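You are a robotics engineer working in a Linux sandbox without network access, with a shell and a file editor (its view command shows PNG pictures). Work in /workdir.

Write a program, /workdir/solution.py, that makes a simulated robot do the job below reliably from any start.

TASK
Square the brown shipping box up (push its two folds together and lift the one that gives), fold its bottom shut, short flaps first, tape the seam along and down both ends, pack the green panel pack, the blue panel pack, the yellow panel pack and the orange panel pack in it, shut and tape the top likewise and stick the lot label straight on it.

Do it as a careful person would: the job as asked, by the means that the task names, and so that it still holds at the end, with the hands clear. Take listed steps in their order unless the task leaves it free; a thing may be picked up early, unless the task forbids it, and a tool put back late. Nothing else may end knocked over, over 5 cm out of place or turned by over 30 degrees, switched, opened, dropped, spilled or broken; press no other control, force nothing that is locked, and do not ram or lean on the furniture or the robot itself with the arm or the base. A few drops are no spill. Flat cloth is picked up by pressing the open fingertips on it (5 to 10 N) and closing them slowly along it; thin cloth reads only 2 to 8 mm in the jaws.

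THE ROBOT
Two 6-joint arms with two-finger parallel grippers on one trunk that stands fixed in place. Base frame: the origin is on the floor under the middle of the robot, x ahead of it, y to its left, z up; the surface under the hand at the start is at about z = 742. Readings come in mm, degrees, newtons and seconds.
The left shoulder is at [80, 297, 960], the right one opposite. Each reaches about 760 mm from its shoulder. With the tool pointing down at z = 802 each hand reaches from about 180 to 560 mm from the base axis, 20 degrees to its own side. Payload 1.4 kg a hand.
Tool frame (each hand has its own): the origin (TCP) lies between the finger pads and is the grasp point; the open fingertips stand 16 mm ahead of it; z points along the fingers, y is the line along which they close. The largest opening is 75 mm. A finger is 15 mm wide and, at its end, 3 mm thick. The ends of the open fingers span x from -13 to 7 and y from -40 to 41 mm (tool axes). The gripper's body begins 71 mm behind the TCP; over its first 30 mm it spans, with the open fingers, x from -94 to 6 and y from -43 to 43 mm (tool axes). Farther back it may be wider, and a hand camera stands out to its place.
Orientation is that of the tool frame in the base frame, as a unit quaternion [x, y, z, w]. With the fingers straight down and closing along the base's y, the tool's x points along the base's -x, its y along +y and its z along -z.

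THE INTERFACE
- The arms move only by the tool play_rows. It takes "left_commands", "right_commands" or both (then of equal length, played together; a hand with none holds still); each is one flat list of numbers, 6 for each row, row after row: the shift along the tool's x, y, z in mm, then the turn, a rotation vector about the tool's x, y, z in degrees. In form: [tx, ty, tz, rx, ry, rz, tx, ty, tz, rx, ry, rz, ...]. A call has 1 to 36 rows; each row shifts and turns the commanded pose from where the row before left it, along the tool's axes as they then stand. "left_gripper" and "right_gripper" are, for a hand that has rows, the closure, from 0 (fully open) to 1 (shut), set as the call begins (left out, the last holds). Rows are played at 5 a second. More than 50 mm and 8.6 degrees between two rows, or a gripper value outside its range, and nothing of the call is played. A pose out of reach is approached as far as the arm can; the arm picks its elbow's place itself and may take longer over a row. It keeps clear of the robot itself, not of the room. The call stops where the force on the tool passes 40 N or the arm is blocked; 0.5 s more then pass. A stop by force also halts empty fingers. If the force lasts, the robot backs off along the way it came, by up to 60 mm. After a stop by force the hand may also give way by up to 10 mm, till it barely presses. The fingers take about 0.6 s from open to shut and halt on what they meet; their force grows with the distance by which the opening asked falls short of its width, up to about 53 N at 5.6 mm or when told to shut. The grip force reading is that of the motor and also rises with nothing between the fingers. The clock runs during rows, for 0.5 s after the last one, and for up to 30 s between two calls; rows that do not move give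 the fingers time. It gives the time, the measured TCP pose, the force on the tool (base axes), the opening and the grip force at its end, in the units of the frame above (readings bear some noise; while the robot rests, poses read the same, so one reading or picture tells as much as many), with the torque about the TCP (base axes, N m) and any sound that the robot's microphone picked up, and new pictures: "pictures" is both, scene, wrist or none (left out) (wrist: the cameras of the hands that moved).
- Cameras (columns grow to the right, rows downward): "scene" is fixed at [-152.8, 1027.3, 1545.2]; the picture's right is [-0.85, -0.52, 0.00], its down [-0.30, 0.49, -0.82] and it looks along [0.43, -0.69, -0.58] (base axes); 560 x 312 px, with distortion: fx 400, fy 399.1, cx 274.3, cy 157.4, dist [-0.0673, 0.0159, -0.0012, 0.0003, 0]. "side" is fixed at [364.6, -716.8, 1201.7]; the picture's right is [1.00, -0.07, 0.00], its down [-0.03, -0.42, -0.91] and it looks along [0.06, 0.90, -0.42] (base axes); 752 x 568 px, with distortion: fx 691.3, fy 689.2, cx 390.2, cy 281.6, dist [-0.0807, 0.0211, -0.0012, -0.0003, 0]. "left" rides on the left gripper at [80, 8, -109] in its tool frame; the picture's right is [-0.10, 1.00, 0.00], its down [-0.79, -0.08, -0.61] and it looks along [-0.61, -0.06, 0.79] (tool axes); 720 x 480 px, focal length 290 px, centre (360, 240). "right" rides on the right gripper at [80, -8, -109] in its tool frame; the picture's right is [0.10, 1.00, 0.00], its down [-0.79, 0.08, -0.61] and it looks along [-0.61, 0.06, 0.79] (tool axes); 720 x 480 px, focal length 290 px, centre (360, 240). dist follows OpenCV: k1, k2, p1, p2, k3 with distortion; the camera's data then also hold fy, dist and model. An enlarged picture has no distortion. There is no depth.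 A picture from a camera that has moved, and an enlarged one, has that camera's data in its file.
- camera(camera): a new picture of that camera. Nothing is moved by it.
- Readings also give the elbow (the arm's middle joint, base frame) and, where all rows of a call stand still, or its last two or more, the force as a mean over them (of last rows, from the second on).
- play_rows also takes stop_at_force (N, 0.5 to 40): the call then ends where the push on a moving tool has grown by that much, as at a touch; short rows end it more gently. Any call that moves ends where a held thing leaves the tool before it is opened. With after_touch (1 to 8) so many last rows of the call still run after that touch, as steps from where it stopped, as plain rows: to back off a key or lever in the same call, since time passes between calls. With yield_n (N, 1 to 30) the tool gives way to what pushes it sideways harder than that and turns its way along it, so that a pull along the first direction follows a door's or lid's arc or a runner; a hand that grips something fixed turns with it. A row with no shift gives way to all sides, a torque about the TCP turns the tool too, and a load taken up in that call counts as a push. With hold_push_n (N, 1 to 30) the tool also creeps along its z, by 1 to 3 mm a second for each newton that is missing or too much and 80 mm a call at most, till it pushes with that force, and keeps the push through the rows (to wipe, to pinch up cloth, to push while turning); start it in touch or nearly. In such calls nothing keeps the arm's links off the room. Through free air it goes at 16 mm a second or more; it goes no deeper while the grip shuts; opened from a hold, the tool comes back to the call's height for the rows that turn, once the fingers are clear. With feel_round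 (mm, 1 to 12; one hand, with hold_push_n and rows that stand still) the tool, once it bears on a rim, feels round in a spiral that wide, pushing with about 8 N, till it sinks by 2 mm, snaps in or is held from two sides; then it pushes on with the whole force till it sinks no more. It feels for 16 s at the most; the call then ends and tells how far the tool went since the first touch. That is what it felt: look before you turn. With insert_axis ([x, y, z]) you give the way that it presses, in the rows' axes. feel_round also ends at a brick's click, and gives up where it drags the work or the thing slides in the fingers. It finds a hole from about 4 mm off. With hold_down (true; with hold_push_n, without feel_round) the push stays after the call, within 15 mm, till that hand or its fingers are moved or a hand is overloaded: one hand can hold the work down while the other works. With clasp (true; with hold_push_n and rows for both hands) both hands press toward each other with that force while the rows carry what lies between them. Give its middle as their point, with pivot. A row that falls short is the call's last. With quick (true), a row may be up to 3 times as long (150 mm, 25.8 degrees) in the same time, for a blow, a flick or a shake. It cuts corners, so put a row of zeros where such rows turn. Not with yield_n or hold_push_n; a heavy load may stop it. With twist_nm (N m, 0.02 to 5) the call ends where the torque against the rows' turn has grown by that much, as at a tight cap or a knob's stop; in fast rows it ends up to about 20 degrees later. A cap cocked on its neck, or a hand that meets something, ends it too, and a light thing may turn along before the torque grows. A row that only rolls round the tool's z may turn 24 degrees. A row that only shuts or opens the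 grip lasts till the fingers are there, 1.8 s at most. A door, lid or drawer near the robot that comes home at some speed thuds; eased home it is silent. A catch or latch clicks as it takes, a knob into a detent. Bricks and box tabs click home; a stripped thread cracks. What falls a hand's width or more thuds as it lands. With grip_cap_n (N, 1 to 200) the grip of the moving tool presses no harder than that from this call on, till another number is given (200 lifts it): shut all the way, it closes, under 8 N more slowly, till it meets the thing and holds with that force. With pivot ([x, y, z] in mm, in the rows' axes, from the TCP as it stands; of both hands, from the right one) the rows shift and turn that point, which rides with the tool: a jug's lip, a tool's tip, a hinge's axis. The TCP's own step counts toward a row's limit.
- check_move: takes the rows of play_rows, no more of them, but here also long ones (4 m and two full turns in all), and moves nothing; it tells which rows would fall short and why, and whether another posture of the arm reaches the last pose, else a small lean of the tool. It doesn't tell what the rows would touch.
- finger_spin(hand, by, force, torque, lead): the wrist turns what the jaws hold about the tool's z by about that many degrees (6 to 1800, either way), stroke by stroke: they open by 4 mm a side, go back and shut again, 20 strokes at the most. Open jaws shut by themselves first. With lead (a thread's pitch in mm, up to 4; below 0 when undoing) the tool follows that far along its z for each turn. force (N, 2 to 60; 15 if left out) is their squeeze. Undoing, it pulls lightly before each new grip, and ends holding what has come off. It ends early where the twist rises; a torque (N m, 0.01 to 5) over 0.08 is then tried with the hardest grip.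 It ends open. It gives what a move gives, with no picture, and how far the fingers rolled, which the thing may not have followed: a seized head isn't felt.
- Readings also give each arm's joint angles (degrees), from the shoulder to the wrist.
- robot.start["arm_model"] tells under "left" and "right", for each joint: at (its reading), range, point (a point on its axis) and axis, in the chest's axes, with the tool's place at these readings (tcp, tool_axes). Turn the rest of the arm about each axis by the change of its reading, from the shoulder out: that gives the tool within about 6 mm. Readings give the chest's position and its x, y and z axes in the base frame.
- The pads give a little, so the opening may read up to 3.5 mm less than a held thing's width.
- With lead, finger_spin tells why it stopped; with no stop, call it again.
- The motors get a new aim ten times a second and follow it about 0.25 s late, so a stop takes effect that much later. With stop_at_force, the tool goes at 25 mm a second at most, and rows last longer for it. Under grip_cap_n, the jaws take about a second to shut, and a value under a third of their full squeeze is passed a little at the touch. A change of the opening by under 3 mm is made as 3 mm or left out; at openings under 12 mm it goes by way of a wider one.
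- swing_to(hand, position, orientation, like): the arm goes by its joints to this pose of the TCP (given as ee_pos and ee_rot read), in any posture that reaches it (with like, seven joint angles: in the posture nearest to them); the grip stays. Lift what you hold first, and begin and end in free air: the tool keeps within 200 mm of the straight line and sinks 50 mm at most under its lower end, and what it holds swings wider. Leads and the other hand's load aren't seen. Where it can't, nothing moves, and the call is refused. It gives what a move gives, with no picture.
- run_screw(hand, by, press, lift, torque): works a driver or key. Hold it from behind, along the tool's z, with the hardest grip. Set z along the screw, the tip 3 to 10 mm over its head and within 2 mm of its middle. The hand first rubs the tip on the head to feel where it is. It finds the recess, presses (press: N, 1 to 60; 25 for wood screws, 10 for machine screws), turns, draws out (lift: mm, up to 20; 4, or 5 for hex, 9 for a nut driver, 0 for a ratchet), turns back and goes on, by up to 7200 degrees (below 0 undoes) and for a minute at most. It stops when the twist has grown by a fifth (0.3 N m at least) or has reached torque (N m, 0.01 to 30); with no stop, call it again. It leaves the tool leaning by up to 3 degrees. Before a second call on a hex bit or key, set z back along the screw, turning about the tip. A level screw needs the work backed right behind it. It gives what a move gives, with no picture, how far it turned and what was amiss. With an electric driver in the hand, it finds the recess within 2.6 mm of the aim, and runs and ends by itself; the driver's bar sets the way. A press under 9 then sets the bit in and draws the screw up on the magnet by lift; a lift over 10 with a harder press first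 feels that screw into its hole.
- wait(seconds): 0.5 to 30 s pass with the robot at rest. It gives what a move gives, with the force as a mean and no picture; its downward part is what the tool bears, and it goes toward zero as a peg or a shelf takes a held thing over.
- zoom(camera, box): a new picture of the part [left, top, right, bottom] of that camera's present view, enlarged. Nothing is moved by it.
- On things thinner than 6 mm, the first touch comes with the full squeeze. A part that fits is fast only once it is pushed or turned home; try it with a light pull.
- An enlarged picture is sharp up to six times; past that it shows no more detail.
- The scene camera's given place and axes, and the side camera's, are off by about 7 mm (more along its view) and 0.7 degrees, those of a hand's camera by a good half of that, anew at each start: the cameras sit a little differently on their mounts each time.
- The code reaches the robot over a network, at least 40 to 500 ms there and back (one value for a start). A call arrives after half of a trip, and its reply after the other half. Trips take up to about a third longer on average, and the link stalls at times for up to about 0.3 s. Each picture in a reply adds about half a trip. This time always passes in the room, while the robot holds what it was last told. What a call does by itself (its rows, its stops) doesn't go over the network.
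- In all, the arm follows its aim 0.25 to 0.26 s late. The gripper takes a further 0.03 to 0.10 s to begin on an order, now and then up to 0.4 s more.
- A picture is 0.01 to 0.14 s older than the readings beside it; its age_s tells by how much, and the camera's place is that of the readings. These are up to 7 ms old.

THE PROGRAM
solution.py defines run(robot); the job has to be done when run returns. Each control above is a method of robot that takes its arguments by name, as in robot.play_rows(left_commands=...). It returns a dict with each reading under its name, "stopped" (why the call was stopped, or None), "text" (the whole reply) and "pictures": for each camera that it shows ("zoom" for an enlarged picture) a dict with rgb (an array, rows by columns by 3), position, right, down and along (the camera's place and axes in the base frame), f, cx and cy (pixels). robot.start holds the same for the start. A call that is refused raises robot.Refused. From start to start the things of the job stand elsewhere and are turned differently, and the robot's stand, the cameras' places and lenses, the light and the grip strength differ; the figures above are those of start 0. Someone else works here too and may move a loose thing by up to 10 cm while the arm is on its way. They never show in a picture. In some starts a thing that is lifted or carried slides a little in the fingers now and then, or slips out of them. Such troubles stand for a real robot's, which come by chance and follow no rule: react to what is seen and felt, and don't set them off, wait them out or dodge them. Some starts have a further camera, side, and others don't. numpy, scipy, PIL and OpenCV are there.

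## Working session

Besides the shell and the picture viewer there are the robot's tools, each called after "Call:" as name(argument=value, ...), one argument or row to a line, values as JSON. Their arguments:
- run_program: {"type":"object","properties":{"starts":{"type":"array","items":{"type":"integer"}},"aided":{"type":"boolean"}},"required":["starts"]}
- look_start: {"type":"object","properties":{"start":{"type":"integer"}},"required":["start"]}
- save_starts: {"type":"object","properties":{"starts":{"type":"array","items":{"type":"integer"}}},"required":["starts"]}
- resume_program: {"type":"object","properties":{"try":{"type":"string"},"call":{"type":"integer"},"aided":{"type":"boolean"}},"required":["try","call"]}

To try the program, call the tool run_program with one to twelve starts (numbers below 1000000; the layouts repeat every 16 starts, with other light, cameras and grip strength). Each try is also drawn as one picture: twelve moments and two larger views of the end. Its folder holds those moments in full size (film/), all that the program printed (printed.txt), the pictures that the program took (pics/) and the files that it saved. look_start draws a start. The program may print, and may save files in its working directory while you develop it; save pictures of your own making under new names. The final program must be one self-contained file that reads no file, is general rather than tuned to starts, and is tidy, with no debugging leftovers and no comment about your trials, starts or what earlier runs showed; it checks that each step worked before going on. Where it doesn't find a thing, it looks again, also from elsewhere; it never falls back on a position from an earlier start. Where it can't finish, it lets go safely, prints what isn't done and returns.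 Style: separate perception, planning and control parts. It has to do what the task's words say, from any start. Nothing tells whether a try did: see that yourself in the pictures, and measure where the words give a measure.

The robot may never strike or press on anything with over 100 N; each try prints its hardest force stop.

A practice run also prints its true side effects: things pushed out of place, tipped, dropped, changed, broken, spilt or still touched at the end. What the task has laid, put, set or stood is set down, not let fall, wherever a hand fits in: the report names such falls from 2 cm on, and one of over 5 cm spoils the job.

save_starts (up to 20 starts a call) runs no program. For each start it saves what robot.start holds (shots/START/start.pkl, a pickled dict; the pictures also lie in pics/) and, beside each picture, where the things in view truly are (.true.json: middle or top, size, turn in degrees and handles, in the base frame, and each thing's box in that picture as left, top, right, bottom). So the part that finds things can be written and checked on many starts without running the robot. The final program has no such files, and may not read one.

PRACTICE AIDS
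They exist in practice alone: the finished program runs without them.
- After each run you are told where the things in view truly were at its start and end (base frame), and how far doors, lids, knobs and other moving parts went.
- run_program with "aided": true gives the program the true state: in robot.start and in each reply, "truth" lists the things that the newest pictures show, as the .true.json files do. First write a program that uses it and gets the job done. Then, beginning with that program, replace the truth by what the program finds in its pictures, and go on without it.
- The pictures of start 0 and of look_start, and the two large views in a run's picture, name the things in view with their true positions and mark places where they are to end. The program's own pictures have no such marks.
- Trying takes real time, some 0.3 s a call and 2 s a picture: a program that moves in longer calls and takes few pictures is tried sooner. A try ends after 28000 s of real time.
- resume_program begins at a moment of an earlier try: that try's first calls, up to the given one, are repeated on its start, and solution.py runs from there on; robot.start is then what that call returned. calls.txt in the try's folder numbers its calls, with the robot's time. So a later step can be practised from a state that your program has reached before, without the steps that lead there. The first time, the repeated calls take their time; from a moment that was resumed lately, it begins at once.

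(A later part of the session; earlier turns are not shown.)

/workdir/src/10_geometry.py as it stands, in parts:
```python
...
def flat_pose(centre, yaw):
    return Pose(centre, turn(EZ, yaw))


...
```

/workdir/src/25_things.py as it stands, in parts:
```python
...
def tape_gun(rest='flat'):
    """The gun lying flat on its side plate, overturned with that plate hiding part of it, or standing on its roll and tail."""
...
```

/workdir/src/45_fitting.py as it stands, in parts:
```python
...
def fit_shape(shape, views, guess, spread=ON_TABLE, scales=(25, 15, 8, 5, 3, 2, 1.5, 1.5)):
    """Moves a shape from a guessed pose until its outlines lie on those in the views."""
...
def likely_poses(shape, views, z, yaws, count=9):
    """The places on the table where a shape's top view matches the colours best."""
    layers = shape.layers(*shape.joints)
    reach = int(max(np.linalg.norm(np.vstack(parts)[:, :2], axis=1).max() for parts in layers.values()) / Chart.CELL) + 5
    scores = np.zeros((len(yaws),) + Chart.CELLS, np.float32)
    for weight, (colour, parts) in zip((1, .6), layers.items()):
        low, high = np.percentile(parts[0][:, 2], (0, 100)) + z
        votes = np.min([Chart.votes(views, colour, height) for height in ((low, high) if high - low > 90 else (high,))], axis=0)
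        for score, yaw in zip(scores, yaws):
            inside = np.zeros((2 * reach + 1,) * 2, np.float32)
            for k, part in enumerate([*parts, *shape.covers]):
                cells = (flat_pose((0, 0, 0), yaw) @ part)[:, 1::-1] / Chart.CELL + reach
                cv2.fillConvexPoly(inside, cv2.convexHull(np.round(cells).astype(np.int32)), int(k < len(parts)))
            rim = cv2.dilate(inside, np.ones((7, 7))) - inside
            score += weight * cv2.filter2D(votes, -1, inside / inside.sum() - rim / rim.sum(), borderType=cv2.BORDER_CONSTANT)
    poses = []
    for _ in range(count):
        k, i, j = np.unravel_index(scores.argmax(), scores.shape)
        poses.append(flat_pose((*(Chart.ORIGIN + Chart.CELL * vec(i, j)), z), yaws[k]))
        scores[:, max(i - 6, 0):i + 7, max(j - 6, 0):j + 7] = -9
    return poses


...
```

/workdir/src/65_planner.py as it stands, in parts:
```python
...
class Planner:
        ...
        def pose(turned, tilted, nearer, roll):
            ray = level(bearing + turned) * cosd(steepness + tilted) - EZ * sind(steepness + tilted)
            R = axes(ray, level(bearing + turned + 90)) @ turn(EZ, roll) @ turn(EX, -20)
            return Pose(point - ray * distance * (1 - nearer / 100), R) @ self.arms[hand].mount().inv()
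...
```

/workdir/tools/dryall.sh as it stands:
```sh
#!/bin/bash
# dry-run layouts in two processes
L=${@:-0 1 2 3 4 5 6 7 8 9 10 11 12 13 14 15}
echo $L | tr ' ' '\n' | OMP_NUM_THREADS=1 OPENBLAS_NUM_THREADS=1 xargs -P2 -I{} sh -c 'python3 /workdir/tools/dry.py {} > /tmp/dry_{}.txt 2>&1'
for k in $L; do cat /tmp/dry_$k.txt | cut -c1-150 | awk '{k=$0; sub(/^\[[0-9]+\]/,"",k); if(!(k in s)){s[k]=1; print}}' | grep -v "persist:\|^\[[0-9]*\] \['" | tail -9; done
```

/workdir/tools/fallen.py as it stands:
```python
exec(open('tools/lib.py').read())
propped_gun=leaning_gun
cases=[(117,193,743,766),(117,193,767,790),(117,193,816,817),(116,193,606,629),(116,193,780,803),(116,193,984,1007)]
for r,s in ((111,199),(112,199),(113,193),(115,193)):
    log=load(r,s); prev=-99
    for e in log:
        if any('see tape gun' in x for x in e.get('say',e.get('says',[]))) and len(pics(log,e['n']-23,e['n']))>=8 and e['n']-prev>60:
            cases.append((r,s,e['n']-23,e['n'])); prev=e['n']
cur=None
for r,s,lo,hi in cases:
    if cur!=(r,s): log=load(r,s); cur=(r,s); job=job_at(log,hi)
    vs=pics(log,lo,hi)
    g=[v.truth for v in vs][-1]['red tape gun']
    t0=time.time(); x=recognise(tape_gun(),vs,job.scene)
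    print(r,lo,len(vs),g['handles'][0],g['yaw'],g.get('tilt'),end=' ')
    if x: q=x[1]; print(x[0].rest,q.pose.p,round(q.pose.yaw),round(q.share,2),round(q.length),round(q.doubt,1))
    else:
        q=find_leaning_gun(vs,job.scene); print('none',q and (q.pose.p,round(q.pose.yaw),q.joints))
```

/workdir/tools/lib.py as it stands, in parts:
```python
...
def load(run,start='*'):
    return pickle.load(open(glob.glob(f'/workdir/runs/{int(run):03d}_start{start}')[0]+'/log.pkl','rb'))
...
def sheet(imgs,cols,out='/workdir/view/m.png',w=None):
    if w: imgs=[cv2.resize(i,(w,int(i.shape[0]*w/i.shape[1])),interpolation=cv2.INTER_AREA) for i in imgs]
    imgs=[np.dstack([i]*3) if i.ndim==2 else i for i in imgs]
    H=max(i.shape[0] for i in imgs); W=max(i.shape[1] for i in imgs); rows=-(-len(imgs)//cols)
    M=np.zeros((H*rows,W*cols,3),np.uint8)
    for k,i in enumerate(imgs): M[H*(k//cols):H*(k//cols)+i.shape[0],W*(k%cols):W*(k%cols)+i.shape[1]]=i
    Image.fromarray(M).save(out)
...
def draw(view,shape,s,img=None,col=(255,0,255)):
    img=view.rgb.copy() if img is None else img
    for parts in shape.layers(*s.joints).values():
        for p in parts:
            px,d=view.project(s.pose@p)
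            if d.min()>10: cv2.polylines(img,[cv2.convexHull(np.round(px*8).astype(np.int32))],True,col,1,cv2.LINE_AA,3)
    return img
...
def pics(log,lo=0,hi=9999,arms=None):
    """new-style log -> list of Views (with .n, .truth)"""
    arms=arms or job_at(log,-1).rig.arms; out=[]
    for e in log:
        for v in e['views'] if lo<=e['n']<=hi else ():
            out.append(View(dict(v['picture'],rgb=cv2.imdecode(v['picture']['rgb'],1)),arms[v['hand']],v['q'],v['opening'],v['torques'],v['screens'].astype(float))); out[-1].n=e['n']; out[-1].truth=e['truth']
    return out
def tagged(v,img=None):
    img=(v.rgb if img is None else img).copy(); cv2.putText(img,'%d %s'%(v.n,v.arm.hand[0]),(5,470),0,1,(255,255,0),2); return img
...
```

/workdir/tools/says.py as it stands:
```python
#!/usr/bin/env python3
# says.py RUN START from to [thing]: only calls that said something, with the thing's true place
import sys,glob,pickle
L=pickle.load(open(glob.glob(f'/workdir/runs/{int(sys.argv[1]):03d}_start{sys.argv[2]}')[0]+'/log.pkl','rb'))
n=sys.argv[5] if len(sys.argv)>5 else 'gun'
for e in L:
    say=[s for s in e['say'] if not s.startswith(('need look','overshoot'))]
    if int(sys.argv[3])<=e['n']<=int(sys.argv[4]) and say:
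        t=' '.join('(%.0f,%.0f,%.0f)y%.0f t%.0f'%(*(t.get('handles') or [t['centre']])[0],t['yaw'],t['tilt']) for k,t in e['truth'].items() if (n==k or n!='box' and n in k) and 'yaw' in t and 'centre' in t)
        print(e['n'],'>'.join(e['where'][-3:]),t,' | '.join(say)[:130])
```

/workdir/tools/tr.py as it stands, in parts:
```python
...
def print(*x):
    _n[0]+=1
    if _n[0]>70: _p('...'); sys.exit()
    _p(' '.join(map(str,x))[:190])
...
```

```bash
cd /workdir; python3 tools/says.py 118 193 742 990 gun | cut -c1-200| grep -v "load True" | head -50; cat > /tmp/a.py <<'E'
exec(open('tools/lib.py').read())
def show(s): print(s.pose.p,round(s.pose.yaw),s.joints,round(s.share,2),round(s.length),round(s.doubt,1))
log=load(118); vs=pics(log,913,984); g=vs[-1].truth['red tape gun']; print(g)
p=flat_pose(g['handles'][0],g['yaw'])
gun=tape_gun('standing')
s=fit_shape(gun.shape,vs,p); show(s)
for q in likely_poses(gun.shape,vs,gun.z,gun.yaws)[:9]: print('  guess',q.p,round(q.yaw))
rr=[v for v in vs if v.arm.hand=='right'][:8]
sheet([tagged(v,draw(v,gun.shape,s)) for v in rr],4,w=420)
E
python3 /tmp/a.py
```

```text
766 locate>find>look_around (406,-460,772)y97 t90 see tape gun [ 400.2 -461.7  772.7] 96.4 [] share 0.9 doubt 0.64 | need tip the tape gun over 20.0
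793 locate>find>look_around (453,-452,769)y64 t0 see tape gun [ 448.2 -453.5  770.3] 63.5 [] share 0.92 doubt 0.51
796 main>take_gun_to_work>take (453,-452,769)y64 t0 see tape gun [ 449.1 -454.1  769.4] 63.8 [] share 0.94 doubt 1.34
838 locate>find>look_around (592,-383,772)y133 t90 see tape gun [ 585.1 -386.9  770.8] 131.6 [] share 0.93 doubt 0.69 | PRINT fell 0.7 [ 585. -387.  772.] 132 | need tip the tape gu
865 locate>find>look_around (631,-343,768)y105 t1 see tape gun [ 623.  -347.2  769.2] 102.1 [] share 0.7 doubt 0.78 | need grip the tape gun -3.0
868 turn_gun>lift_gun>take (631,-343,768)y105 t1 see tape gun [ 628.9 -346.6  769.8] 104.4 [] share 0.95 doubt 1.05
891 turn_gun>set_down>let_lie (542,-361,769)y-111 t0 see tape gun [ 539.9 -358.7  769.1] -110.2 [] share 0.95 doubt 1.11
894 main>take_gun_to_work>take (542,-361,769)y-111 t0 see tape gun [ 539.3 -359.4  769.6] -110.8 [] share 0.96 doubt 1.27
936 locate>find>look_around (616,-242,772)y180 t90 see tape gun NOT FOUND
960 locate>find>look_around (616,-242,772)y180 t90 see tape gun NOT FOUND
984 locate>find>look_around (616,-242,772)y180 t90 see tape gun NOT FOUND | PRINT fell 0.85 [ 614. -246.  769.] -174 | PRINT Trying again: there is no room or reach to fetch the tap
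985 main>recover (616,-242,772)y180 t90 PRINT Trying again: there is no room or reach to fetch the tape gun.
986 main>recover (616,-242,772)y180 t90 PRINT Trying again: there is no room or reach to fetch the tape gun.
987 main>recover (616,-242,772)y180 t90  | PRINT EXC step 11 Setback('there is no room or reach to fetch the tape gun') | PRINT ['fetch_gun:2550', 'take:2141', '<lambda>:
{'name': 'red tape gun', 'centre': [523.0, -241.0, 789.0], 'size': [307.0, 125.0, 58.0], 'yaw': 180.0, 'tilt': 90, 'foot_top_z': [676.0, 903.0], 'handles': [[616.0, -242.0, 772.0]]}
[ 613.1 -243.6  770.3] 180 [] 0.95 3138 0.4
  guess [340.  56. 772.] -90
  guess [332. -76. 772.] 84
  guess [496.   0. 772.] 84
  guess [492.  40. 772.] 102
  guess [488. -80. 772.] -96
  guess [700. -92. 772.] -84
  guess [492. -40. 772.] 84
  guess [ 560. -232.  772.] 78
  guess [696. -64. 772.] -84
```

View /workdir/view/m.png

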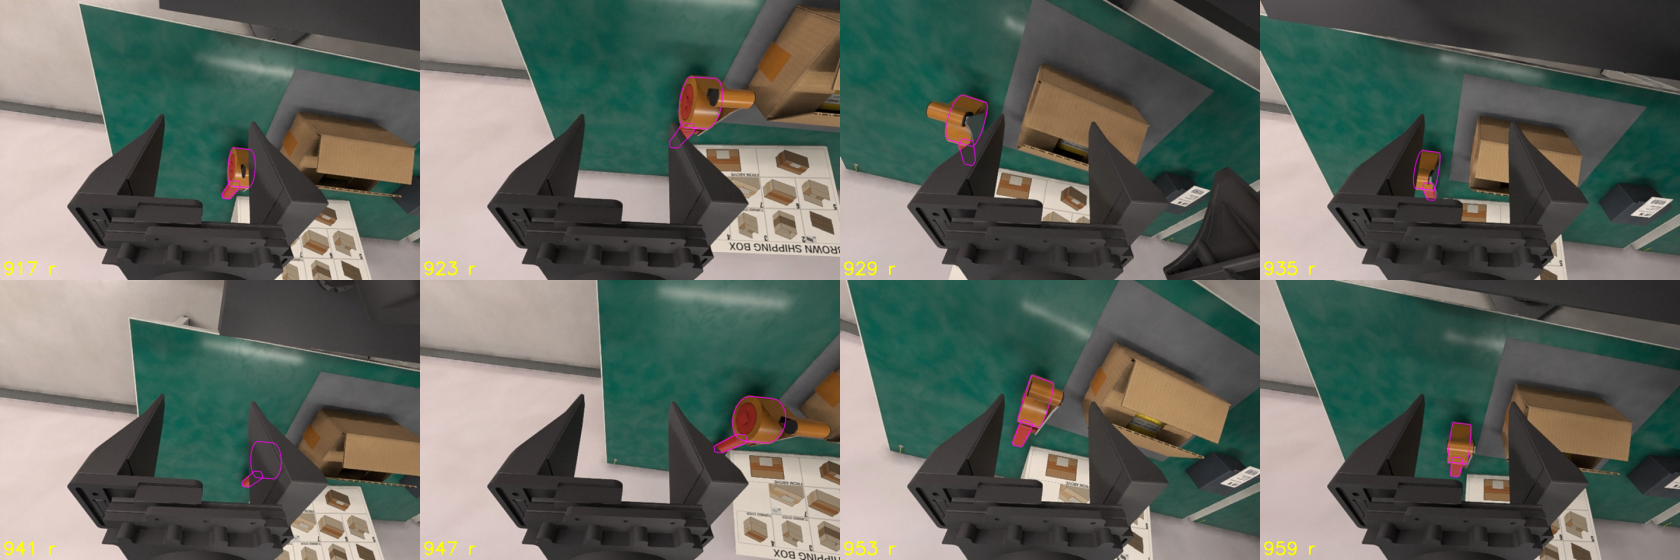

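```bash
cd /workdir && sed -i 's/np.percentile(parts\[0\]\[:, 2\], (0, 100)) + z/np.percentile(parts[0][:, 2], (40, 60)) + z/' src/45_fitting.py && sed -i 's/^cases=\[/cases=[(118,193,913,936),(118,193,937,960),(118,193,961,984),(118,193,815,838),(118,193,842,865),/' tools/fallen.py && python3 tools/fallen.py | awk '{print $1,$2,$8,$9}' | tr '\n' ';'; head -12 tools/boxtest.py; head -8 tools/surveys.py
```

```text
118 913 90 standing;118 937 90 standing;118 961 90 standing;118 815 90 standing;118 842 1 flat;117 743 90 standing;117 767 90 standing;117 816 90 none;116 606 175 overturned;116 780 175 overturned;116 984 176 overturned;111 693 2 flat;111 824 0 flat;112 693 2 flat;112 756 133 none;113 488 0 flat;113 554 90 standing;115 530 90 standing;115 604 175 overturned;115 685 176 overturned;115 746 175 overturned;115 827 176 overturned;115 903 174 overturned;115 1004 175 overturned;exec(open('/workdir/tools/lib.py').read())
rnd=np.random.default_rng(1); ok=n=0
for run,st in ((70,62),(70,59),(68,44),(68,46)):
    L=load(run,st)
    for i,e in enumerate(L[:-1]):
        if e['views'] and 'watch_box' in e['where'] and e['step']>=1:
            V=pics(L,e['n'],e['n']); t=job_at(L,e['n']-1).scene['box']; r=job_at(L,e['n']+1).scene['box']; T=L[i+1]['truth']
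            if (run,st,e['n'])==(70,62,139): r.pose=flat_pose((452,3,919),-76)
            t.pose=flat_pose(r.pose.p+rnd.uniform(40,100)*level(rnd.uniform(0,360)),r.pose.yaw+rnd.uniform(-25,25))
            t0=time.time(); f=recognise(t,V,Scene()); n+=1
            g=f and f[1].pose.gap(r.pose); good=f and g[0]<7 and g[1]<3; ok+=bool(good)
            if not good: print(run,st,e['n'],e['step'],len(V),g,f and (f[1].joints,round(f[1].share,2)),r.joints,'%.1fs'%(time.time()-t0))
exec(open('/workdir/tools/lib.py').read())
for d in sorted(glob.glob('/workdir/runs/*_start*'))[int(sys.argv[2])::2]:
    r,s=os.path.basename(d).split('_start')
    if int(r)<int(sys.argv[1]) or not os.path.exists(d+'/log.pkl'): continue
    log=pickle.load(open(d+'/log.pkl','rb'))
    if log[0]['n']: continue
    ns=[e['n'] for e in log if e['where'][:2]==['survey','look_around'] and e['n']<45]
    if len(ns)<2: continue
```

```bash
cd /workdir && sed -n 9,30p tools/surveys.py; (python3 tools/surveys.py 107 0 > /tmp/s0.txt 2>&1 & python3 tools/surveys.py 107 1 > /tmp/s1.txt 2>&1; wait); cat /tmp/s0.txt /tmp/s1.txt | cut -c1-220 | head -30; python3 tools/boxtest.py 2>&1 | tail -4
```

```text
    arms=job_at(log,ns[1]).rig.arms; vs=pics(log,ns[0],ns[-1],arms); sc=Scene(); out=[]
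    def note():
        o=[]
        for n in sc:
            f=recognise(sc[n],vs,sc); o.append('%.2f'%f[1].share if f else ' -- ')
            if f: sc.put(f[0],at_height(f[1].pose,f[0].z))
        return ' '.join(o)
    a=note(); e=height_error(sc,vs)
    for arm in arms.values(): arm.errors[8]-=e
    for v in vs: v.place()
    b=note(); T=log[0]['truth']; T={**entry(log,ns[-1])['truth'],**T}
    off=[np.linalg.norm(sc[c].pose.p[:2]-T[c+' panel pack']['centre'][:2]) for c in PACK_COLOURS if sc[c].pose and c+' panel pack' in T]
    print(r,s,a,'| %.1f |'%e,b,np.array(off),flush=True)
107 181 0.83 0.93 1.00 1.00 0.94 0.96 0.77 | -1.4 | 0.83 0.93 1.00 1.00 0.94 0.96 0.79 [3.9 3.6 2.7 2.8]
107 183 0.85 0.90 0.91 1.00 0.94 1.00 0.76 | -1.6 | 0.84 0.91 0.93 1.00 0.94 1.00 0.76 [0.8 1.3 1.3 5. ]
107 185 0.93 0.96 0.98 1.00 0.93 0.97 0.90 | -0.7 | 0.92 0.95 0.98 1.00 0.91 0.97 0.89 [2.7 1.7 1.1 1.3]
107 187 0.84 0.90 0.97 0.79 0.97 0.95 0.83 | -6.3 | 0.82 0.92 1.00 0.98 0.98 0.97 0.87 [2.8 0.2 1.3 1.4]
107 189 0.85 0.89 1.00 0.90 0.96 0.99 0.93 | -2.3 | 0.84 0.89 1.00 0.89 0.95 0.99 0.93 [2.  1.3 3.9 3.2]
107 191 0.87 0.91 1.00 1.00 1.00 0.97 0.92 | -2.2 | 0.87 0.91 1.00 1.00 1.00 0.97 0.92 [0.4 1.7 2.1 1. ]
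110 193 0.89 0.94 0.99 1.00 0.97 0.98 0.91 | -0.6 | 0.89 0.93 1.00 1.00 0.97 0.98 0.91 [1.2 1.4 3.4 2.4]
110 195 0.85 0.96 0.99 1.00 0.97 0.93 0.93 | -0.8 | 0.84 0.96 0.99 1.00 0.97 0.93 0.93 [3.4 2.4 4.  6.4]
110 197 0.82 0.92 1.00 1.00 0.92 0.97 0.82 | -2.1 | 0.82 0.92 1.00 1.00 0.92 0.97 0.82 [3.6 2.2 2.3 2.7]
110 199 0.87 0.91 1.00 1.00 0.96 0.95 0.75 | -1.4 | 0.86 0.92 1.00 1.00 0.95 0.95 0.76 [1.1 0.8 1.2 3.2]
110 201 0.93 0.95 0.98 1.00 0.97 0.98 0.93 | -1.7 | 0.93 0.94 0.99 1.00 0.97 0.98 0.93 [4.  3.9 2.8 3. ]
110 203 0.84 0.92 1.00 0.93 0.98 1.00 0.86 | -5.4 | 0.84 0.93 1.00 1.00 0.98 1.00 0.86 [1.9 0.3 1.2 2.9]
107 180 0.75 0.94 1.00 1.00 1.00 0.95 0.79 | -2.2 | 0.75 0.94 0.99 1.00 0.99 0.95 0.81 [2.4 2.4 2.3 2.9]
107 182 0.85 0.93 1.00 1.00 0.98 0.99 0.92 | -2.1 | 0.85 0.91 0.99 1.00 0.98 0.99 0.90 [1.2 1.4 3.2 3.6]
107 184 0.89 0.90 0.98 1.00 0.97 0.99 0.98 | -1.1 | 0.89 0.90 0.98 1.00 0.96 0.99 0.98 [1.8 1.7 3.1 3.2]
107 186 0.73 0.84 1.00 0.89 0.81 0.83 0.90 | -3.8 | 0.74 0.83 0.99 0.87 0.90 0.85 0.92 [4.  3.2 2.1 0.5]
107 188 0.85 0.92 0.99 0.91 0.91 0.92 0.90 | -3.8 | 0.85 0.93 1.00 0.91 0.91 0.88 0.91 [2.4 2.5 1.  1.4]
107 190 0.84 0.94 0.82 1.00 0.98 0.95 0.84 | -3.5 | 0.84 0.87 0.89 0.99 0.98 0.95 0.83 [6.3 6.1 7.  8.9]
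110 192 0.90 0.93 0.92 0.82 0.96 0.93 0.71 | -3.2 | 0.89 0.93 0.93 0.97 0.96 0.93 0.76 [7.4 6.  4.3 4.6]
110 194 0.86 0.92 0.98 0.81 0.81 0.97 0.93 | -3.2 | 0.86 0.91 0.98 0.81 0.81 0.96 0.93 [5.4 3.  1.  2. ]
110 196 0.73 0.88 0.95 0.65 1.00 0.92 0.74 | -2.1 | 0.75 0.87 0.96 0.71 1.00 0.92 0.75 [3.1 2.5 1.4 1.7]
110 198 0.85 0.93 0.99 1.00 0.98 0.93 0.84 | -1.6 | 0.84 0.89 0.99 1.00 0.98 0.94 0.83 [1.5 2.4 4.3 4.7]
110 200 0.90 0.92 0.99 1.00 0.98 0.96 0.98 | -0.8 | 0.90 0.93 0.99 1.00 0.98 0.95 0.98 [2.4 1.  2.6 2.6]
110 202 0.70 0.87 0.98 0.90 0.72 0.85 0.81 | -3.6 | 0.72 0.85 1.00 0.85 0.75 0.86 0.81 [4.7 6.1 2.3 0.8]
70 59 148 3 2 (np.float64(35.876991666258576), np.float64(12.41152250526081)) (array([ 0.3, 81.3, 81.1, 32. , 38.5]), np.float64(0.87)) [ 0. 80. 80. 48. 48.] 0.7s
68 46 213 5 2 (np.float64(60.90872538044983), np.float64(4.031441083271841)) (array([-2.2, -2. , -4.2,  3.3, -2.9]), np.float64(0.97)) [0. 0. 0. 0. 0.] 0.8s
68 46 404 10 2 (np.float64(29.668798911870216), np.float64(3.1706588405786307)) (array([-0.8, 14. , 16.9,  6.6, 17.7]), np.float64(0.8)) [ 0. 70. 70. 48. 48.] 2.7s
58 61
```

```bash
cd /workdir && ./build.py && tools/dryall.sh >/dev/null 2>&1; grep -L "reached step 16" /tmp/dry_*.txt; grep -h "Trying again\|EXC" /tmp/dry_*.txt | sort | uniq -c | head
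```

```text
(no output)
```

Call:
run_program(
  starts=[204,205,206,207,208,209,210,211,212,213,214,215],
  aided=true,
)

```text
start 204: the program ran to its end; ended at 1132 s after 624 calls; force stops 0; side effects: none; picture: runs/119_start204/film.png
truly, at the start (base frame, mm): brown shipping box middle [527.0, 34.0, 744.0], turned -84.0 degrees; green panel pack middle [349.0, 292.0, 760.0], turned 102.0 degrees; brown shipping box inside top [483.0, 29.0, 820.0], turned -84.0 degrees; blue panel pack middle [572.0, 258.0, 760.0], turned 172.0 degrees; yellow panel pack middle [340.0, -277.0, 761.0], turned -80.0 degrees; orange panel pack middle [516.0, -301.0, 761.0], turned -119.0 degrees; lot label middle [495.0, 386.0, 815.0], turned -100.0 degrees; brown shipping box back bottom flap middle [454.0, -124.0, 753.0], turned to 0.0 degrees (shut 90.0, open 0.0); brown shipping box front bottom flap middle [439.0, 25.0, 744.0], turned to 0.0 degrees (shut 90.0, open 0.0); brown shipping box right bottom flap middle [462.0, -159.0, 746.0], turned to -0.0 degrees (shut 90.0, open 0.0); brown shipping box left bottom flap middle [439.0, 60.0, 750.0], turned to 0.0 degrees (shut 90.0, open 0.0); brown shipping box back wall middle [543.0, -115.0, 753.0], turned to 178.0 degrees (shut 90.0, open 0.0); brown shipping box right wall middle [546.0, -150.0, 746.0], turned to 2.0 degrees (shut 90.0, open 0.0); brown shipping box left wall middle [523.0, 69.0, 750.0], turned to 2.0 degrees (shut 90.0, open 0.0); brown shipping box back top flap middle [631.0, -106.0, 753.0], turned to 0.0 degrees (shut 90.0, open 0.0); brown shipping box right top flap middle [631.0, -141.0, 746.0], turned to -0.0 degrees (shut 90.0, open 0.0)
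truly, at the end (base frame, mm): brown shipping box middle [454.0, 28.0, 794.0], turned -50.0 degrees; green panel pack middle [421.0, 1.0, 769.0], turned 130.0 degrees; brown shipping box inside top [395.0, -21.0, 750.0], turned -50.0 degrees; blue panel pack middle [374.0, -38.0, 769.0], turned 130.0 degrees; yellow panel pack middle [412.0, 7.0, 809.0], turned 129.0 degrees; orange panel pack middle [364.0, -30.0, 809.0], turned -51.0 degrees; lot label middle [428.0, -1.0, 847.0], turned -140.0 degrees; brown shipping box back wall middle [341.0, -76.0, 794.0], turned to 92.6 degrees (shut 90.0, open 0.0); brown shipping box back top flap middle [370.0, -51.0, 845.0], turned to 90.2 degrees (shut 90.0, open 0.0); brown shipping box left wall middle [325.0, 62.0, 794.0], turned to 87.4 degrees (shut 90.0, open 0.0); label feeder middle [533.0, 380.0, 777.0], turned -100.0 degrees; brown shipping box left top flap middle [351.0, 34.0, 841.0], turned to 89.9 degrees (shut 90.0, open 0.0); brown shipping box right top flap middle [444.0, -81.0, 840.0], turned to 92.0 degrees (shut 90.0, open 0.0); red tape gun middle [506.0, -438.0, 769.0], turned 3.0 degrees; brown shipping box right wall middle [469.0, -109.0, 794.0], turned to 87.4 degrees (shut 90.0, open 0.0); brown shipping box back bottom flap middle [370.0, -51.0, 744.0], turned to 90.0 degrees (shut 90.0, open 0.0)
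truly, parts that move: brown shipping box back bottom flap turns from 90 (shut) to 0 (open) degrees: 0 at the start, 0 to 90.4 on the way, 90 at the end; brown shipping box front bottom flap turns from 90 (shut) to 0 (open) degrees: 0 at the start, 0 to 90.4 on the way, 90 at the end; brown shipping box right bottom flap turns from 90 (shut) to 0 (open) degrees: -0 at the start, -0 to 169.8 on the way, 89.7 at the end; brown shipping box left bottom flap turns from 90 (shut) to 0 (open) degrees: 0 at the start, 0 to 170.3 on the way, 89.7 at the end; brown shipping box back wall turns from 90 (shut) to 0 (open) degrees: 178 at the start, 45 to 178 on the way, 92.6 at the end; brown shipping box right wall turns from 90 (shut) to 0 (open) degrees: 2 at the start, 2 to 135 on the way, 87.4 at the end; brown shipping box left wall turns from 90 (shut) to 0 (open) degrees: 2 at the start, 2 to 135 on the way, 87.4 at the end; brown shipping box back top flap turns from 90 (shut) to 0 (open) degrees: 0 at the start, -0.9 to 90.4 on the way, 90.2 at the end
[624] reached step 16 t 1132.4

start 205: the program ran to its end; ended at 1276 s after 660 calls; force stops 0; side effects: none; picture: runs/119_start205/film.png
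truly, at the start (base frame, mm): brown shipping box middle [308.0, 2.0, 744.0], turned -82.0 degrees; green panel pack middle [425.0, 203.0, 760.0], turned -175.0 degrees; brown shipping box inside top [264.0, -4.0, 820.0], turned -82.0 degrees; blue panel pack middle [295.0, 290.0, 760.0], turned -140.0 degrees; yellow panel pack middle [317.0, -313.0, 761.0], turned -169.0 degrees; orange panel pack middle [472.0, -334.0, 760.0], turned -2.0 degrees; lot label middle [400.0, 327.0, 815.0], turned -69.0 degrees; brown shipping box back wall middle [329.0, -146.0, 753.0], turned to 178.0 degrees (shut 90.0, open 0.0); brown shipping box back bottom flap middle [241.0, -159.0, 753.0], turned to 0.0 degrees (shut 90.0, open 0.0); brown shipping box right wall middle [334.0, -181.0, 746.0], turned to 2.0 degrees (shut 90.0, open 0.0); brown shipping box back top flap middle [417.0, -134.0, 753.0], turned to 0.0 degrees (shut 90.0, open 0.0); brown shipping box right bottom flap middle [250.0, -193.0, 746.0], turned to -0.0 degrees (shut 90.0, open 0.0); brown shipping box front bottom flap middle [220.0, -10.0, 744.0], turned to 0.0 degrees (shut 90.0, open 0.0); brown shipping box left wall middle [303.0, 37.0, 750.0], turned to 2.0 degrees (shut 90.0, open 0.0); brown shipping box front top flap middle [396.0, 15.0, 744.0], turned to 0.0 degrees (shut 90.0, open 0.0); brown shipping box left bottom flap middle [219.0, 25.0, 750.0], turned to 0.0 degrees (shut 90.0, open 0.0)
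truly, at the end (base frame, mm): brown shipping box middle [450.0, 38.0, 794.0], turned -49.0 degrees; green panel pack middle [411.0, 9.0, 768.0], turned 130.0 degrees; brown shipping box inside top [391.0, -13.0, 750.0], turned -49.0 degrees; blue panel pack middle [368.0, -31.0, 768.0], turned -50.0 degrees; yellow panel pack middle [407.0, 16.0, 808.0], turned -48.0 degrees; orange panel pack middle [358.0, -27.0, 808.0], turned 130.0 degrees; lot label middle [365.0, -40.0, 847.0], turned -139.0 degrees; label feeder middle [436.0, 340.0, 777.0], turned -69.0 degrees; red tape gun middle [391.0, -494.0, 769.0], turned -19.0 degrees; brown shipping box left wall middle [320.0, 69.0, 794.0], turned to 87.4 degrees (shut 90.0, open 0.0); brown shipping box left top flap middle [347.0, 42.0, 841.0], turned to 89.9 degrees (shut 90.0, open 0.0); brown shipping box back wall middle [338.0, -68.0, 794.0], turned to 92.6 degrees (shut 90.0, open 0.0); brown shipping box back top flap middle [366.0, -43.0, 845.0], turned to 90.3 degrees (shut 90.0, open 0.0); brown shipping box right top flap middle [441.0, -72.0, 840.0], turned to 92.4 degrees (shut 90.0, open 0.0); brown shipping box right wall middle [467.0, -100.0, 794.0], turned to 87.4 degrees (shut 90.0, open 0.0); brown shipping box front top flap middle [421.0, 13.0, 845.0], turned to 89.9 degrees (shut 90.0, open 0.0)
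truly, parts that move: brown shipping box back wall turns from 90 (shut) to 0 (open) degrees: 178 at the start, 45 to 178 on the way, 92.6 at the end; brown shipping box back bottom flap turns from 90 (shut) to 0 (open) degrees: 0 at the start, -1.5 to 90.5 on the way, 90 at the end; brown shipping box right wall turns from 90 (shut) to 0 (open) degrees: 2 at the start, 2 to 135 on the way, 87.4 at the end; brown shipping box back top flap turns from 90 (shut) to 0 (open) degrees: 0 at the start, -0.6 to 90.4 on the way, 90.3 at the end; brown shipping box right bottom flap turns from 90 (shut) to 0 (open) degrees: -0 at the start, -0 to 169.2 on the way, 89.7 at the end; brown shipping box front bottom flap turns from 90 (shut) to 0 (open) degrees: 0 at the start, -1.5 to 90.5 on the way, 90 at the end; brown shipping box left wall turns from 90 (shut) to 0 (open) degrees: 2 at the start, 2 to 135 on the way, 87.4 at the end; brown shipping box front top flap turns from 90 (shut) to 0 (open) degrees: 0 at the start, 0 to 89.9 on the way, 89.9 at the end
[309] Trying again: the grip on the green panel pack missed.
[660] reached step 16 t 1276.2

start 206: the program ran to its end; ended at 1224 s after 669 calls; force stops 0; side effects: none; picture: runs/119_start206/film.png
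truly, at the start (base frame, mm): brown shipping box middle [438.0, -23.0, 744.0], turned -88.0 degrees; green panel pack middle [441.0, 373.0, 760.0], turned -5.0 degrees; brown shipping box inside top [393.0, -24.0, 820.0], turned -88.0 degrees; blue panel pack middle [459.0, 195.0, 760.0], turned 31.0 degrees; yellow panel pack middle [414.0, -341.0, 760.0], turned -29.0 degrees; orange panel pack middle [530.0, -349.0, 760.0], turned -29.0 degrees; lot label middle [544.0, 323.0, 815.0], turned -84.0 degrees; brown shipping box back bottom flap middle [354.0, -175.0, 753.0], turned to 0.0 degrees (shut 90.0, open 0.0); brown shipping box front bottom flap middle [349.0, -25.0, 744.0], turned to 0.0 degrees (shut 90.0, open 0.0); brown shipping box left bottom flap middle [352.0, 10.0, 750.0], turned to 0.0 degrees (shut 90.0, open 0.0); brown shipping box back wall middle [443.0, -172.0, 753.0], turned to 178.0 degrees (shut 90.0, open 0.0); brown shipping box right wall middle [444.0, -208.0, 746.0], turned to 2.0 degrees (shut 90.0, open 0.0); brown shipping box left wall middle [437.0, 12.0, 750.0], turned to 2.0 degrees (shut 90.0, open 0.0); brown shipping box left top flap middle [522.0, 15.0, 750.0], turned to 0.0 degrees (shut 90.0, open 0.0); brown shipping box back top flap middle [532.0, -170.0, 753.0], turned to 0.0 degrees (shut 90.0, open 0.0); brown shipping box front top flap middle [527.0, -20.0, 744.0], turned to 0.0 degrees (shut 90.0, open 0.0)
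truly, at the end (base frame, mm): brown shipping box middle [445.0, 24.0, 794.0], turned -48.0 degrees; green panel pack middle [409.0, -5.0, 767.0], turned -47.0 degrees; brown shipping box inside top [388.0, -28.0, 750.0], turned -48.0 degrees; blue panel pack middle [368.0, -48.0, 769.0], turned -48.0 degrees; yellow panel pack middle [405.0, 2.0, 808.0], turned 133.0 degrees; orange panel pack middle [357.0, -38.0, 809.0], turned 132.0 degrees; lot label middle [419.0, -9.0, 847.0], turned -138.0 degrees; brown shipping box back wall middle [335.0, -84.0, 794.0], turned to 92.6 degrees (shut 90.0, open 0.0); brown shipping box back top flap middle [364.0, -59.0, 845.0], turned to 90.2 degrees (shut 90.0, open 0.0); brown shipping box left wall middle [315.0, 52.0, 794.0], turned to 87.4 degrees (shut 90.0, open 0.0); brown shipping box left top flap middle [342.0, 25.0, 841.0], turned to 89.9 degrees (shut 90.0, open 0.0); brown shipping box right top flap middle [439.0, -86.0, 840.0], turned to 92.1 degrees (shut 90.0, open 0.0); red tape gun middle [482.0, -506.0, 769.0], turned -16.0 degrees; brown shipping box right wall middle [465.0, -113.0, 794.0], turned to 87.4 degrees (shut 90.0, open 0.0); label feeder middle [582.0, 328.0, 777.0], turned -84.0 degrees; brown shipping box back bottom flap middle [364.0, -59.0, 744.0], turned to 90.0 degrees (shut 90.0, open 0.0)
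truly, parts that move: brown shipping box back bottom flap turns from 90 (shut) to 0 (open) degrees: 0 at the start, -1.4 to 90.3 on the way, 90 at the end; brown shipping box front bottom flap turns from 90 (shut) to 0 (open) degrees: 0 at the start, -1 to 90.4 on the way, 90 at the end; brown shipping box left bottom flap turns from 90 (shut) to 0 (open) degrees: 0 at the start, 0 to 170.4 on the way, 89.7 at the end; brown shipping box back wall turns from 90 (shut) to 0 (open) degrees: 178 at the start, 45 to 178 on the way, 92.6 at the end; brown shipping box right wall turns from 90 (shut) to 0 (open) degrees: 2 at the start, 2 to 135 on the way, 87.4 at the end; brown shipping box left wall turns from 90 (shut) to 0 (open) degrees: 2 at the start, 2 to 135 on the way, 87.4 at the end; brown shipping box left top flap turns from 90 (shut) to 0 (open) degrees: 0 at the start, 0 to 98.3 on the way, 89.9 at the end; brown shipping box back top flap turns from 90 (shut) to 0 (open) degrees: 0 at the start, -1.3 to 90.4 on the way, 90.2 at the end
[669] reached step 16 t 1223.8

start 207: the program ran to its end; ended at 1151 s after 591 calls; force stops 0; side effects: none; picture: runs/119_start207/film.png
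truly, at the start (base frame, mm): brown shipping box middle [482.0, 4.0, 744.0], turned -103.0 degrees; green panel pack middle [311.0, 184.0, 761.0], turned -165.0 degrees; brown shipping box inside top [438.0, 14.0, 820.0], turned -103.0 degrees; blue panel pack middle [280.0, 266.0, 760.0], turned 12.0 degrees; yellow panel pack middle [301.0, -319.0, 760.0], turned -15.0 degrees; orange panel pack middle [608.0, -293.0, 760.0], turned 13.0 degrees; lot label middle [380.0, 371.0, 815.0], turned -75.0 degrees; brown shipping box left bottom flap middle [407.0, 57.0, 750.0], turned to 0.0 degrees (shut 90.0, open 0.0); brown shipping box back bottom flap middle [361.0, -122.0, 753.0], turned to 0.0 degrees (shut 90.0, open 0.0); label feeder middle [417.0, 381.0, 777.0], turned -75.0 degrees; brown shipping box right bottom flap middle [357.0, -157.0, 746.0], turned to -0.0 degrees (shut 90.0, open 0.0); brown shipping box front bottom flap middle [395.0, 24.0, 744.0], turned to 0.0 degrees (shut 90.0, open 0.0); brown shipping box left wall middle [490.0, 38.0, 750.0], turned to 2.0 degrees (shut 90.0, open 0.0); brown shipping box back wall middle [447.0, -142.0, 753.0], turned to 178.0 degrees (shut 90.0, open 0.0); brown shipping box left top flap middle [572.0, 18.0, 750.0], turned to 0.0 degrees (shut 90.0, open 0.0); brown shipping box front top flap middle [568.0, -17.0, 744.0], turned to 0.0 degrees (shut 90.0, open 0.0)
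truly, at the end (base frame, mm): brown shipping box middle [450.0, 17.0, 794.0], turned -49.0 degrees; green panel pack middle [412.0, -11.0, 768.0], turned 130.0 degrees; brown shipping box inside top [392.0, -33.0, 750.0], turned -49.0 degrees; blue panel pack middle [367.0, -53.0, 768.0], turned -50.0 degrees; yellow panel pack middle [407.0, -4.0, 808.0], turned 132.0 degrees; orange panel pack middle [361.0, -46.0, 808.0], turned -49.0 degrees; lot label middle [421.0, -16.0, 847.0], turned -139.0 degrees; label feeder middle [417.0, 381.0, 777.0], turned -75.0 degrees; red tape gun middle [434.0, -434.0, 769.0], turned 0.0 degrees; brown shipping box back wall middle [338.0, -89.0, 794.0], turned to 92.6 degrees (shut 90.0, open 0.0); brown shipping box back top flap middle [367.0, -64.0, 845.0], turned to 90.2 degrees (shut 90.0, open 0.0); brown shipping box right top flap middle [441.0, -93.0, 839.0], turned to 92.5 degrees (shut 90.0, open 0.0); brown shipping box left wall middle [321.0, 49.0, 794.0], turned to 87.4 degrees (shut 90.0, open 0.0); brown shipping box left top flap middle [347.0, 21.0, 841.0], turned to 89.9 degrees (shut 90.0, open 0.0); brown shipping box right wall middle [467.0, -121.0, 794.0], turned to 87.4 degrees (shut 90.0, open 0.0); brown shipping box back bottom flap middle [367.0, -64.0, 744.0], turned to 90.0 degrees (shut 90.0, open 0.0)
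truly, parts that move: brown shipping box left bottom flap turns from 90 (shut) to 0 (open) degrees: 0 at the start, 0 to 169.8 on the way, 89.7 at the end; brown shipping box back bottom flap turns from 90 (shut) to 0 (open) degrees: 0 at the start, 0 to 90.2 on the way, 90 at the end; brown shipping box right bottom flap turns from 90 (shut) to 0 (open) degrees: -0 at the start, -0 to 169.7 on the way, 89.7 at the end; brown shipping box front bottom flap turns from 90 (shut) to 0 (open) degrees: 0 at the start, 0 to 90.4 on the way, 90 at the end; brown shipping box left wall turns from 90 (shut) to 0 (open) degrees: 2 at the start, 2 to 135 on the way, 87.4 at the end; brown shipping box back wall turns from 90 (shut) to 0 (open) degrees: 178 at the start, 45 to 178 on the way, 92.6 at the end; brown shipping box left top flap turns from 90 (shut) to 0 (open) degrees: 0 at the start, -1.5 to 98.3 on the way, 89.9 at the end; brown shipping box front top flap turns from 90 (shut) to 0 (open) degrees: 0 at the start, 0 to 90.1 on the way, 90 at the end
[591] reached step 16 t 1150.5

start 208: the program ran to its end; ended at 1089 s after 593 calls; force stops 0; side effects: none; picture: runs/119_start208/film.png
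truly, at the start (base frame, mm): brown shipping box middle [430.0, 105.0, 744.0], turned -94.0 degrees; green panel pack middle [298.0, 418.0, 760.0], turned -43.0 degrees; brown shipping box inside top [385.0, 108.0, 820.0], turned -94.0 degrees; blue panel pack middle [335.0, 299.0, 760.0], turned 27.0 degrees; yellow panel pack middle [322.0, -218.0, 761.0], turned -16.0 degrees; orange panel pack middle [494.0, -202.0, 760.0], turned 10.0 degrees; lot label middle [397.0, 425.0, 815.0], turned -84.0 degrees; brown shipping box back bottom flap middle [330.0, -38.0, 753.0], turned to 0.0 degrees (shut 90.0, open 0.0); brown shipping box right bottom flap middle [331.0, -73.0, 746.0], turned to -0.0 degrees (shut 90.0, open 0.0); brown shipping box back wall middle [418.0, -45.0, 753.0], turned to 178.0 degrees (shut 90.0, open 0.0); brown shipping box front bottom flap middle [341.0, 112.0, 744.0], turned to 0.0 degrees (shut 90.0, open 0.0); label feeder middle [434.0, 429.0, 777.0], turned -84.0 degrees; brown shipping box left bottom flap middle [348.0, 147.0, 750.0], turned to 0.0 degrees (shut 90.0, open 0.0); brown shipping box back top flap middle [507.0, -52.0, 753.0], turned to 0.0 degrees (shut 90.0, open 0.0); brown shipping box left wall middle [433.0, 140.0, 750.0], turned to 2.0 degrees (shut 90.0, open 0.0); brown shipping box front top flap middle [518.0, 98.0, 744.0], turned to 0.0 degrees (shut 90.0, open 0.0)
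truly, at the end (base frame, mm): brown shipping box middle [468.0, 71.0, 794.0], turned -49.0 degrees; green panel pack middle [433.0, 46.0, 768.0], turned 130.0 degrees; brown shipping box inside top [410.0, 21.0, 750.0], turned -49.0 degrees; blue panel pack middle [386.0, 7.0, 768.0], turned -51.0 degrees; yellow panel pack middle [427.0, 50.0, 808.0], turned 130.0 degrees; orange panel pack middle [378.0, 9.0, 808.0], turned 132.0 degrees; lot label middle [442.0, 45.0, 847.0], turned -139.0 degrees; label feeder middle [435.0, 429.0, 777.0], turned -84.0 degrees; red tape gun middle [455.0, -331.0, 769.0], turned 6.0 degrees; brown shipping box left wall middle [339.0, 103.0, 794.0], turned to 87.4 degrees (shut 90.0, open 0.0); brown shipping box left top flap middle [365.0, 75.0, 841.0], turned to 90.0 degrees (shut 90.0, open 0.0); brown shipping box back wall middle [356.0, -34.0, 794.0], turned to 92.6 degrees (shut 90.0, open 0.0); brown shipping box front top flap middle [439.0, 46.0, 845.0], turned to 90.3 degrees (shut 90.0, open 0.0); brown shipping box left bottom flap middle [365.0, 75.0, 747.0], turned to 89.7 degrees (shut 90.0, open 0.0); brown shipping box back top flap middle [385.0, -9.0, 845.0], turned to 90.2 degrees (shut 90.0, open 0.0)
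truly, parts that move: brown shipping box back bottom flap turns from 90 (shut) to 0 (open) degrees: 0 at the start, 0 to 90.3 on the way, 90 at the end; brown shipping box right bottom flap turns from 90 (shut) to 0 (open) degrees: -0 at the start, -0 to 166.7 on the way, 89.7 at the end; brown shipping box back wall turns from 90 (shut) to 0 (open) degrees: 178 at the start, 45 to 178 on the way, 92.6 at the end; brown shipping box front bottom flap turns from 90 (shut) to 0 (open) degrees: 0 at the start, 0 to 90.4 on the way, 90 at the end; brown shipping box left bottom flap turns from 90 (shut) to 0 (open) degrees: 0 at the start, 0 to 169.7 on the way, 89.7 at the end; brown shipping box back top flap turns from 90 (shut) to 0 (open) degrees: 0 at the start, -1.5 to 90.3 on the way, 90.2 at the end; brown shipping box left wall turns from 90 (shut) to 0 (open) degrees: 2 at the start, 2 to 135 on the way, 87.4 at the end; brown shipping box front top flap turns from 90 (shut) to 0 (open) degrees: 0 at the start, -1.4 to 90.3 on the way, 90.3 at the end
[593] reached step 16 t 1088.8

start 209: the program ran to its end; ended at 1136 s after 622 calls; force stops 0; side effects: none; picture: runs/119_start209/film.png
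truly, at the start (base frame, mm): brown shipping box middle [466.0, 70.0, 744.0], turned -109.0 degrees; green panel pack middle [342.0, 334.0, 760.0], turned -118.0 degrees; brown shipping box inside top [424.0, 84.0, 820.0], turned -109.0 degrees; blue panel pack middle [492.0, 295.0, 760.0], turned -14.0 degrees; yellow panel pack middle [259.0, -202.0, 761.0], turned 96.0 degrees; orange panel pack middle [400.0, -230.0, 760.0], turned 170.0 degrees; lot label middle [507.0, 411.0, 815.0], turned -90.0 degrees; brown shipping box back bottom flap middle [333.0, -43.0, 753.0], turned to 0.0 degrees (shut 90.0, open 0.0); brown shipping box right bottom flap middle [325.0, -77.0, 746.0], turned to -0.0 degrees (shut 90.0, open 0.0); brown shipping box left bottom flap middle [398.0, 131.0, 750.0], turned to 0.0 degrees (shut 90.0, open 0.0); brown shipping box back wall middle [417.0, -72.0, 753.0], turned to 178.0 degrees (shut 90.0, open 0.0); brown shipping box right wall middle [405.0, -105.0, 746.0], turned to 2.0 degrees (shut 90.0, open 0.0); brown shipping box front bottom flap middle [382.0, 99.0, 744.0], turned to 0.0 degrees (shut 90.0, open 0.0); brown shipping box left wall middle [478.0, 103.0, 750.0], turned to 2.0 degrees (shut 90.0, open 0.0); brown shipping box back top flap middle [501.0, -101.0, 753.0], turned to 0.0 degrees (shut 90.0, open 0.0); label feeder middle [545.0, 411.0, 777.0], turned -90.0 degrees
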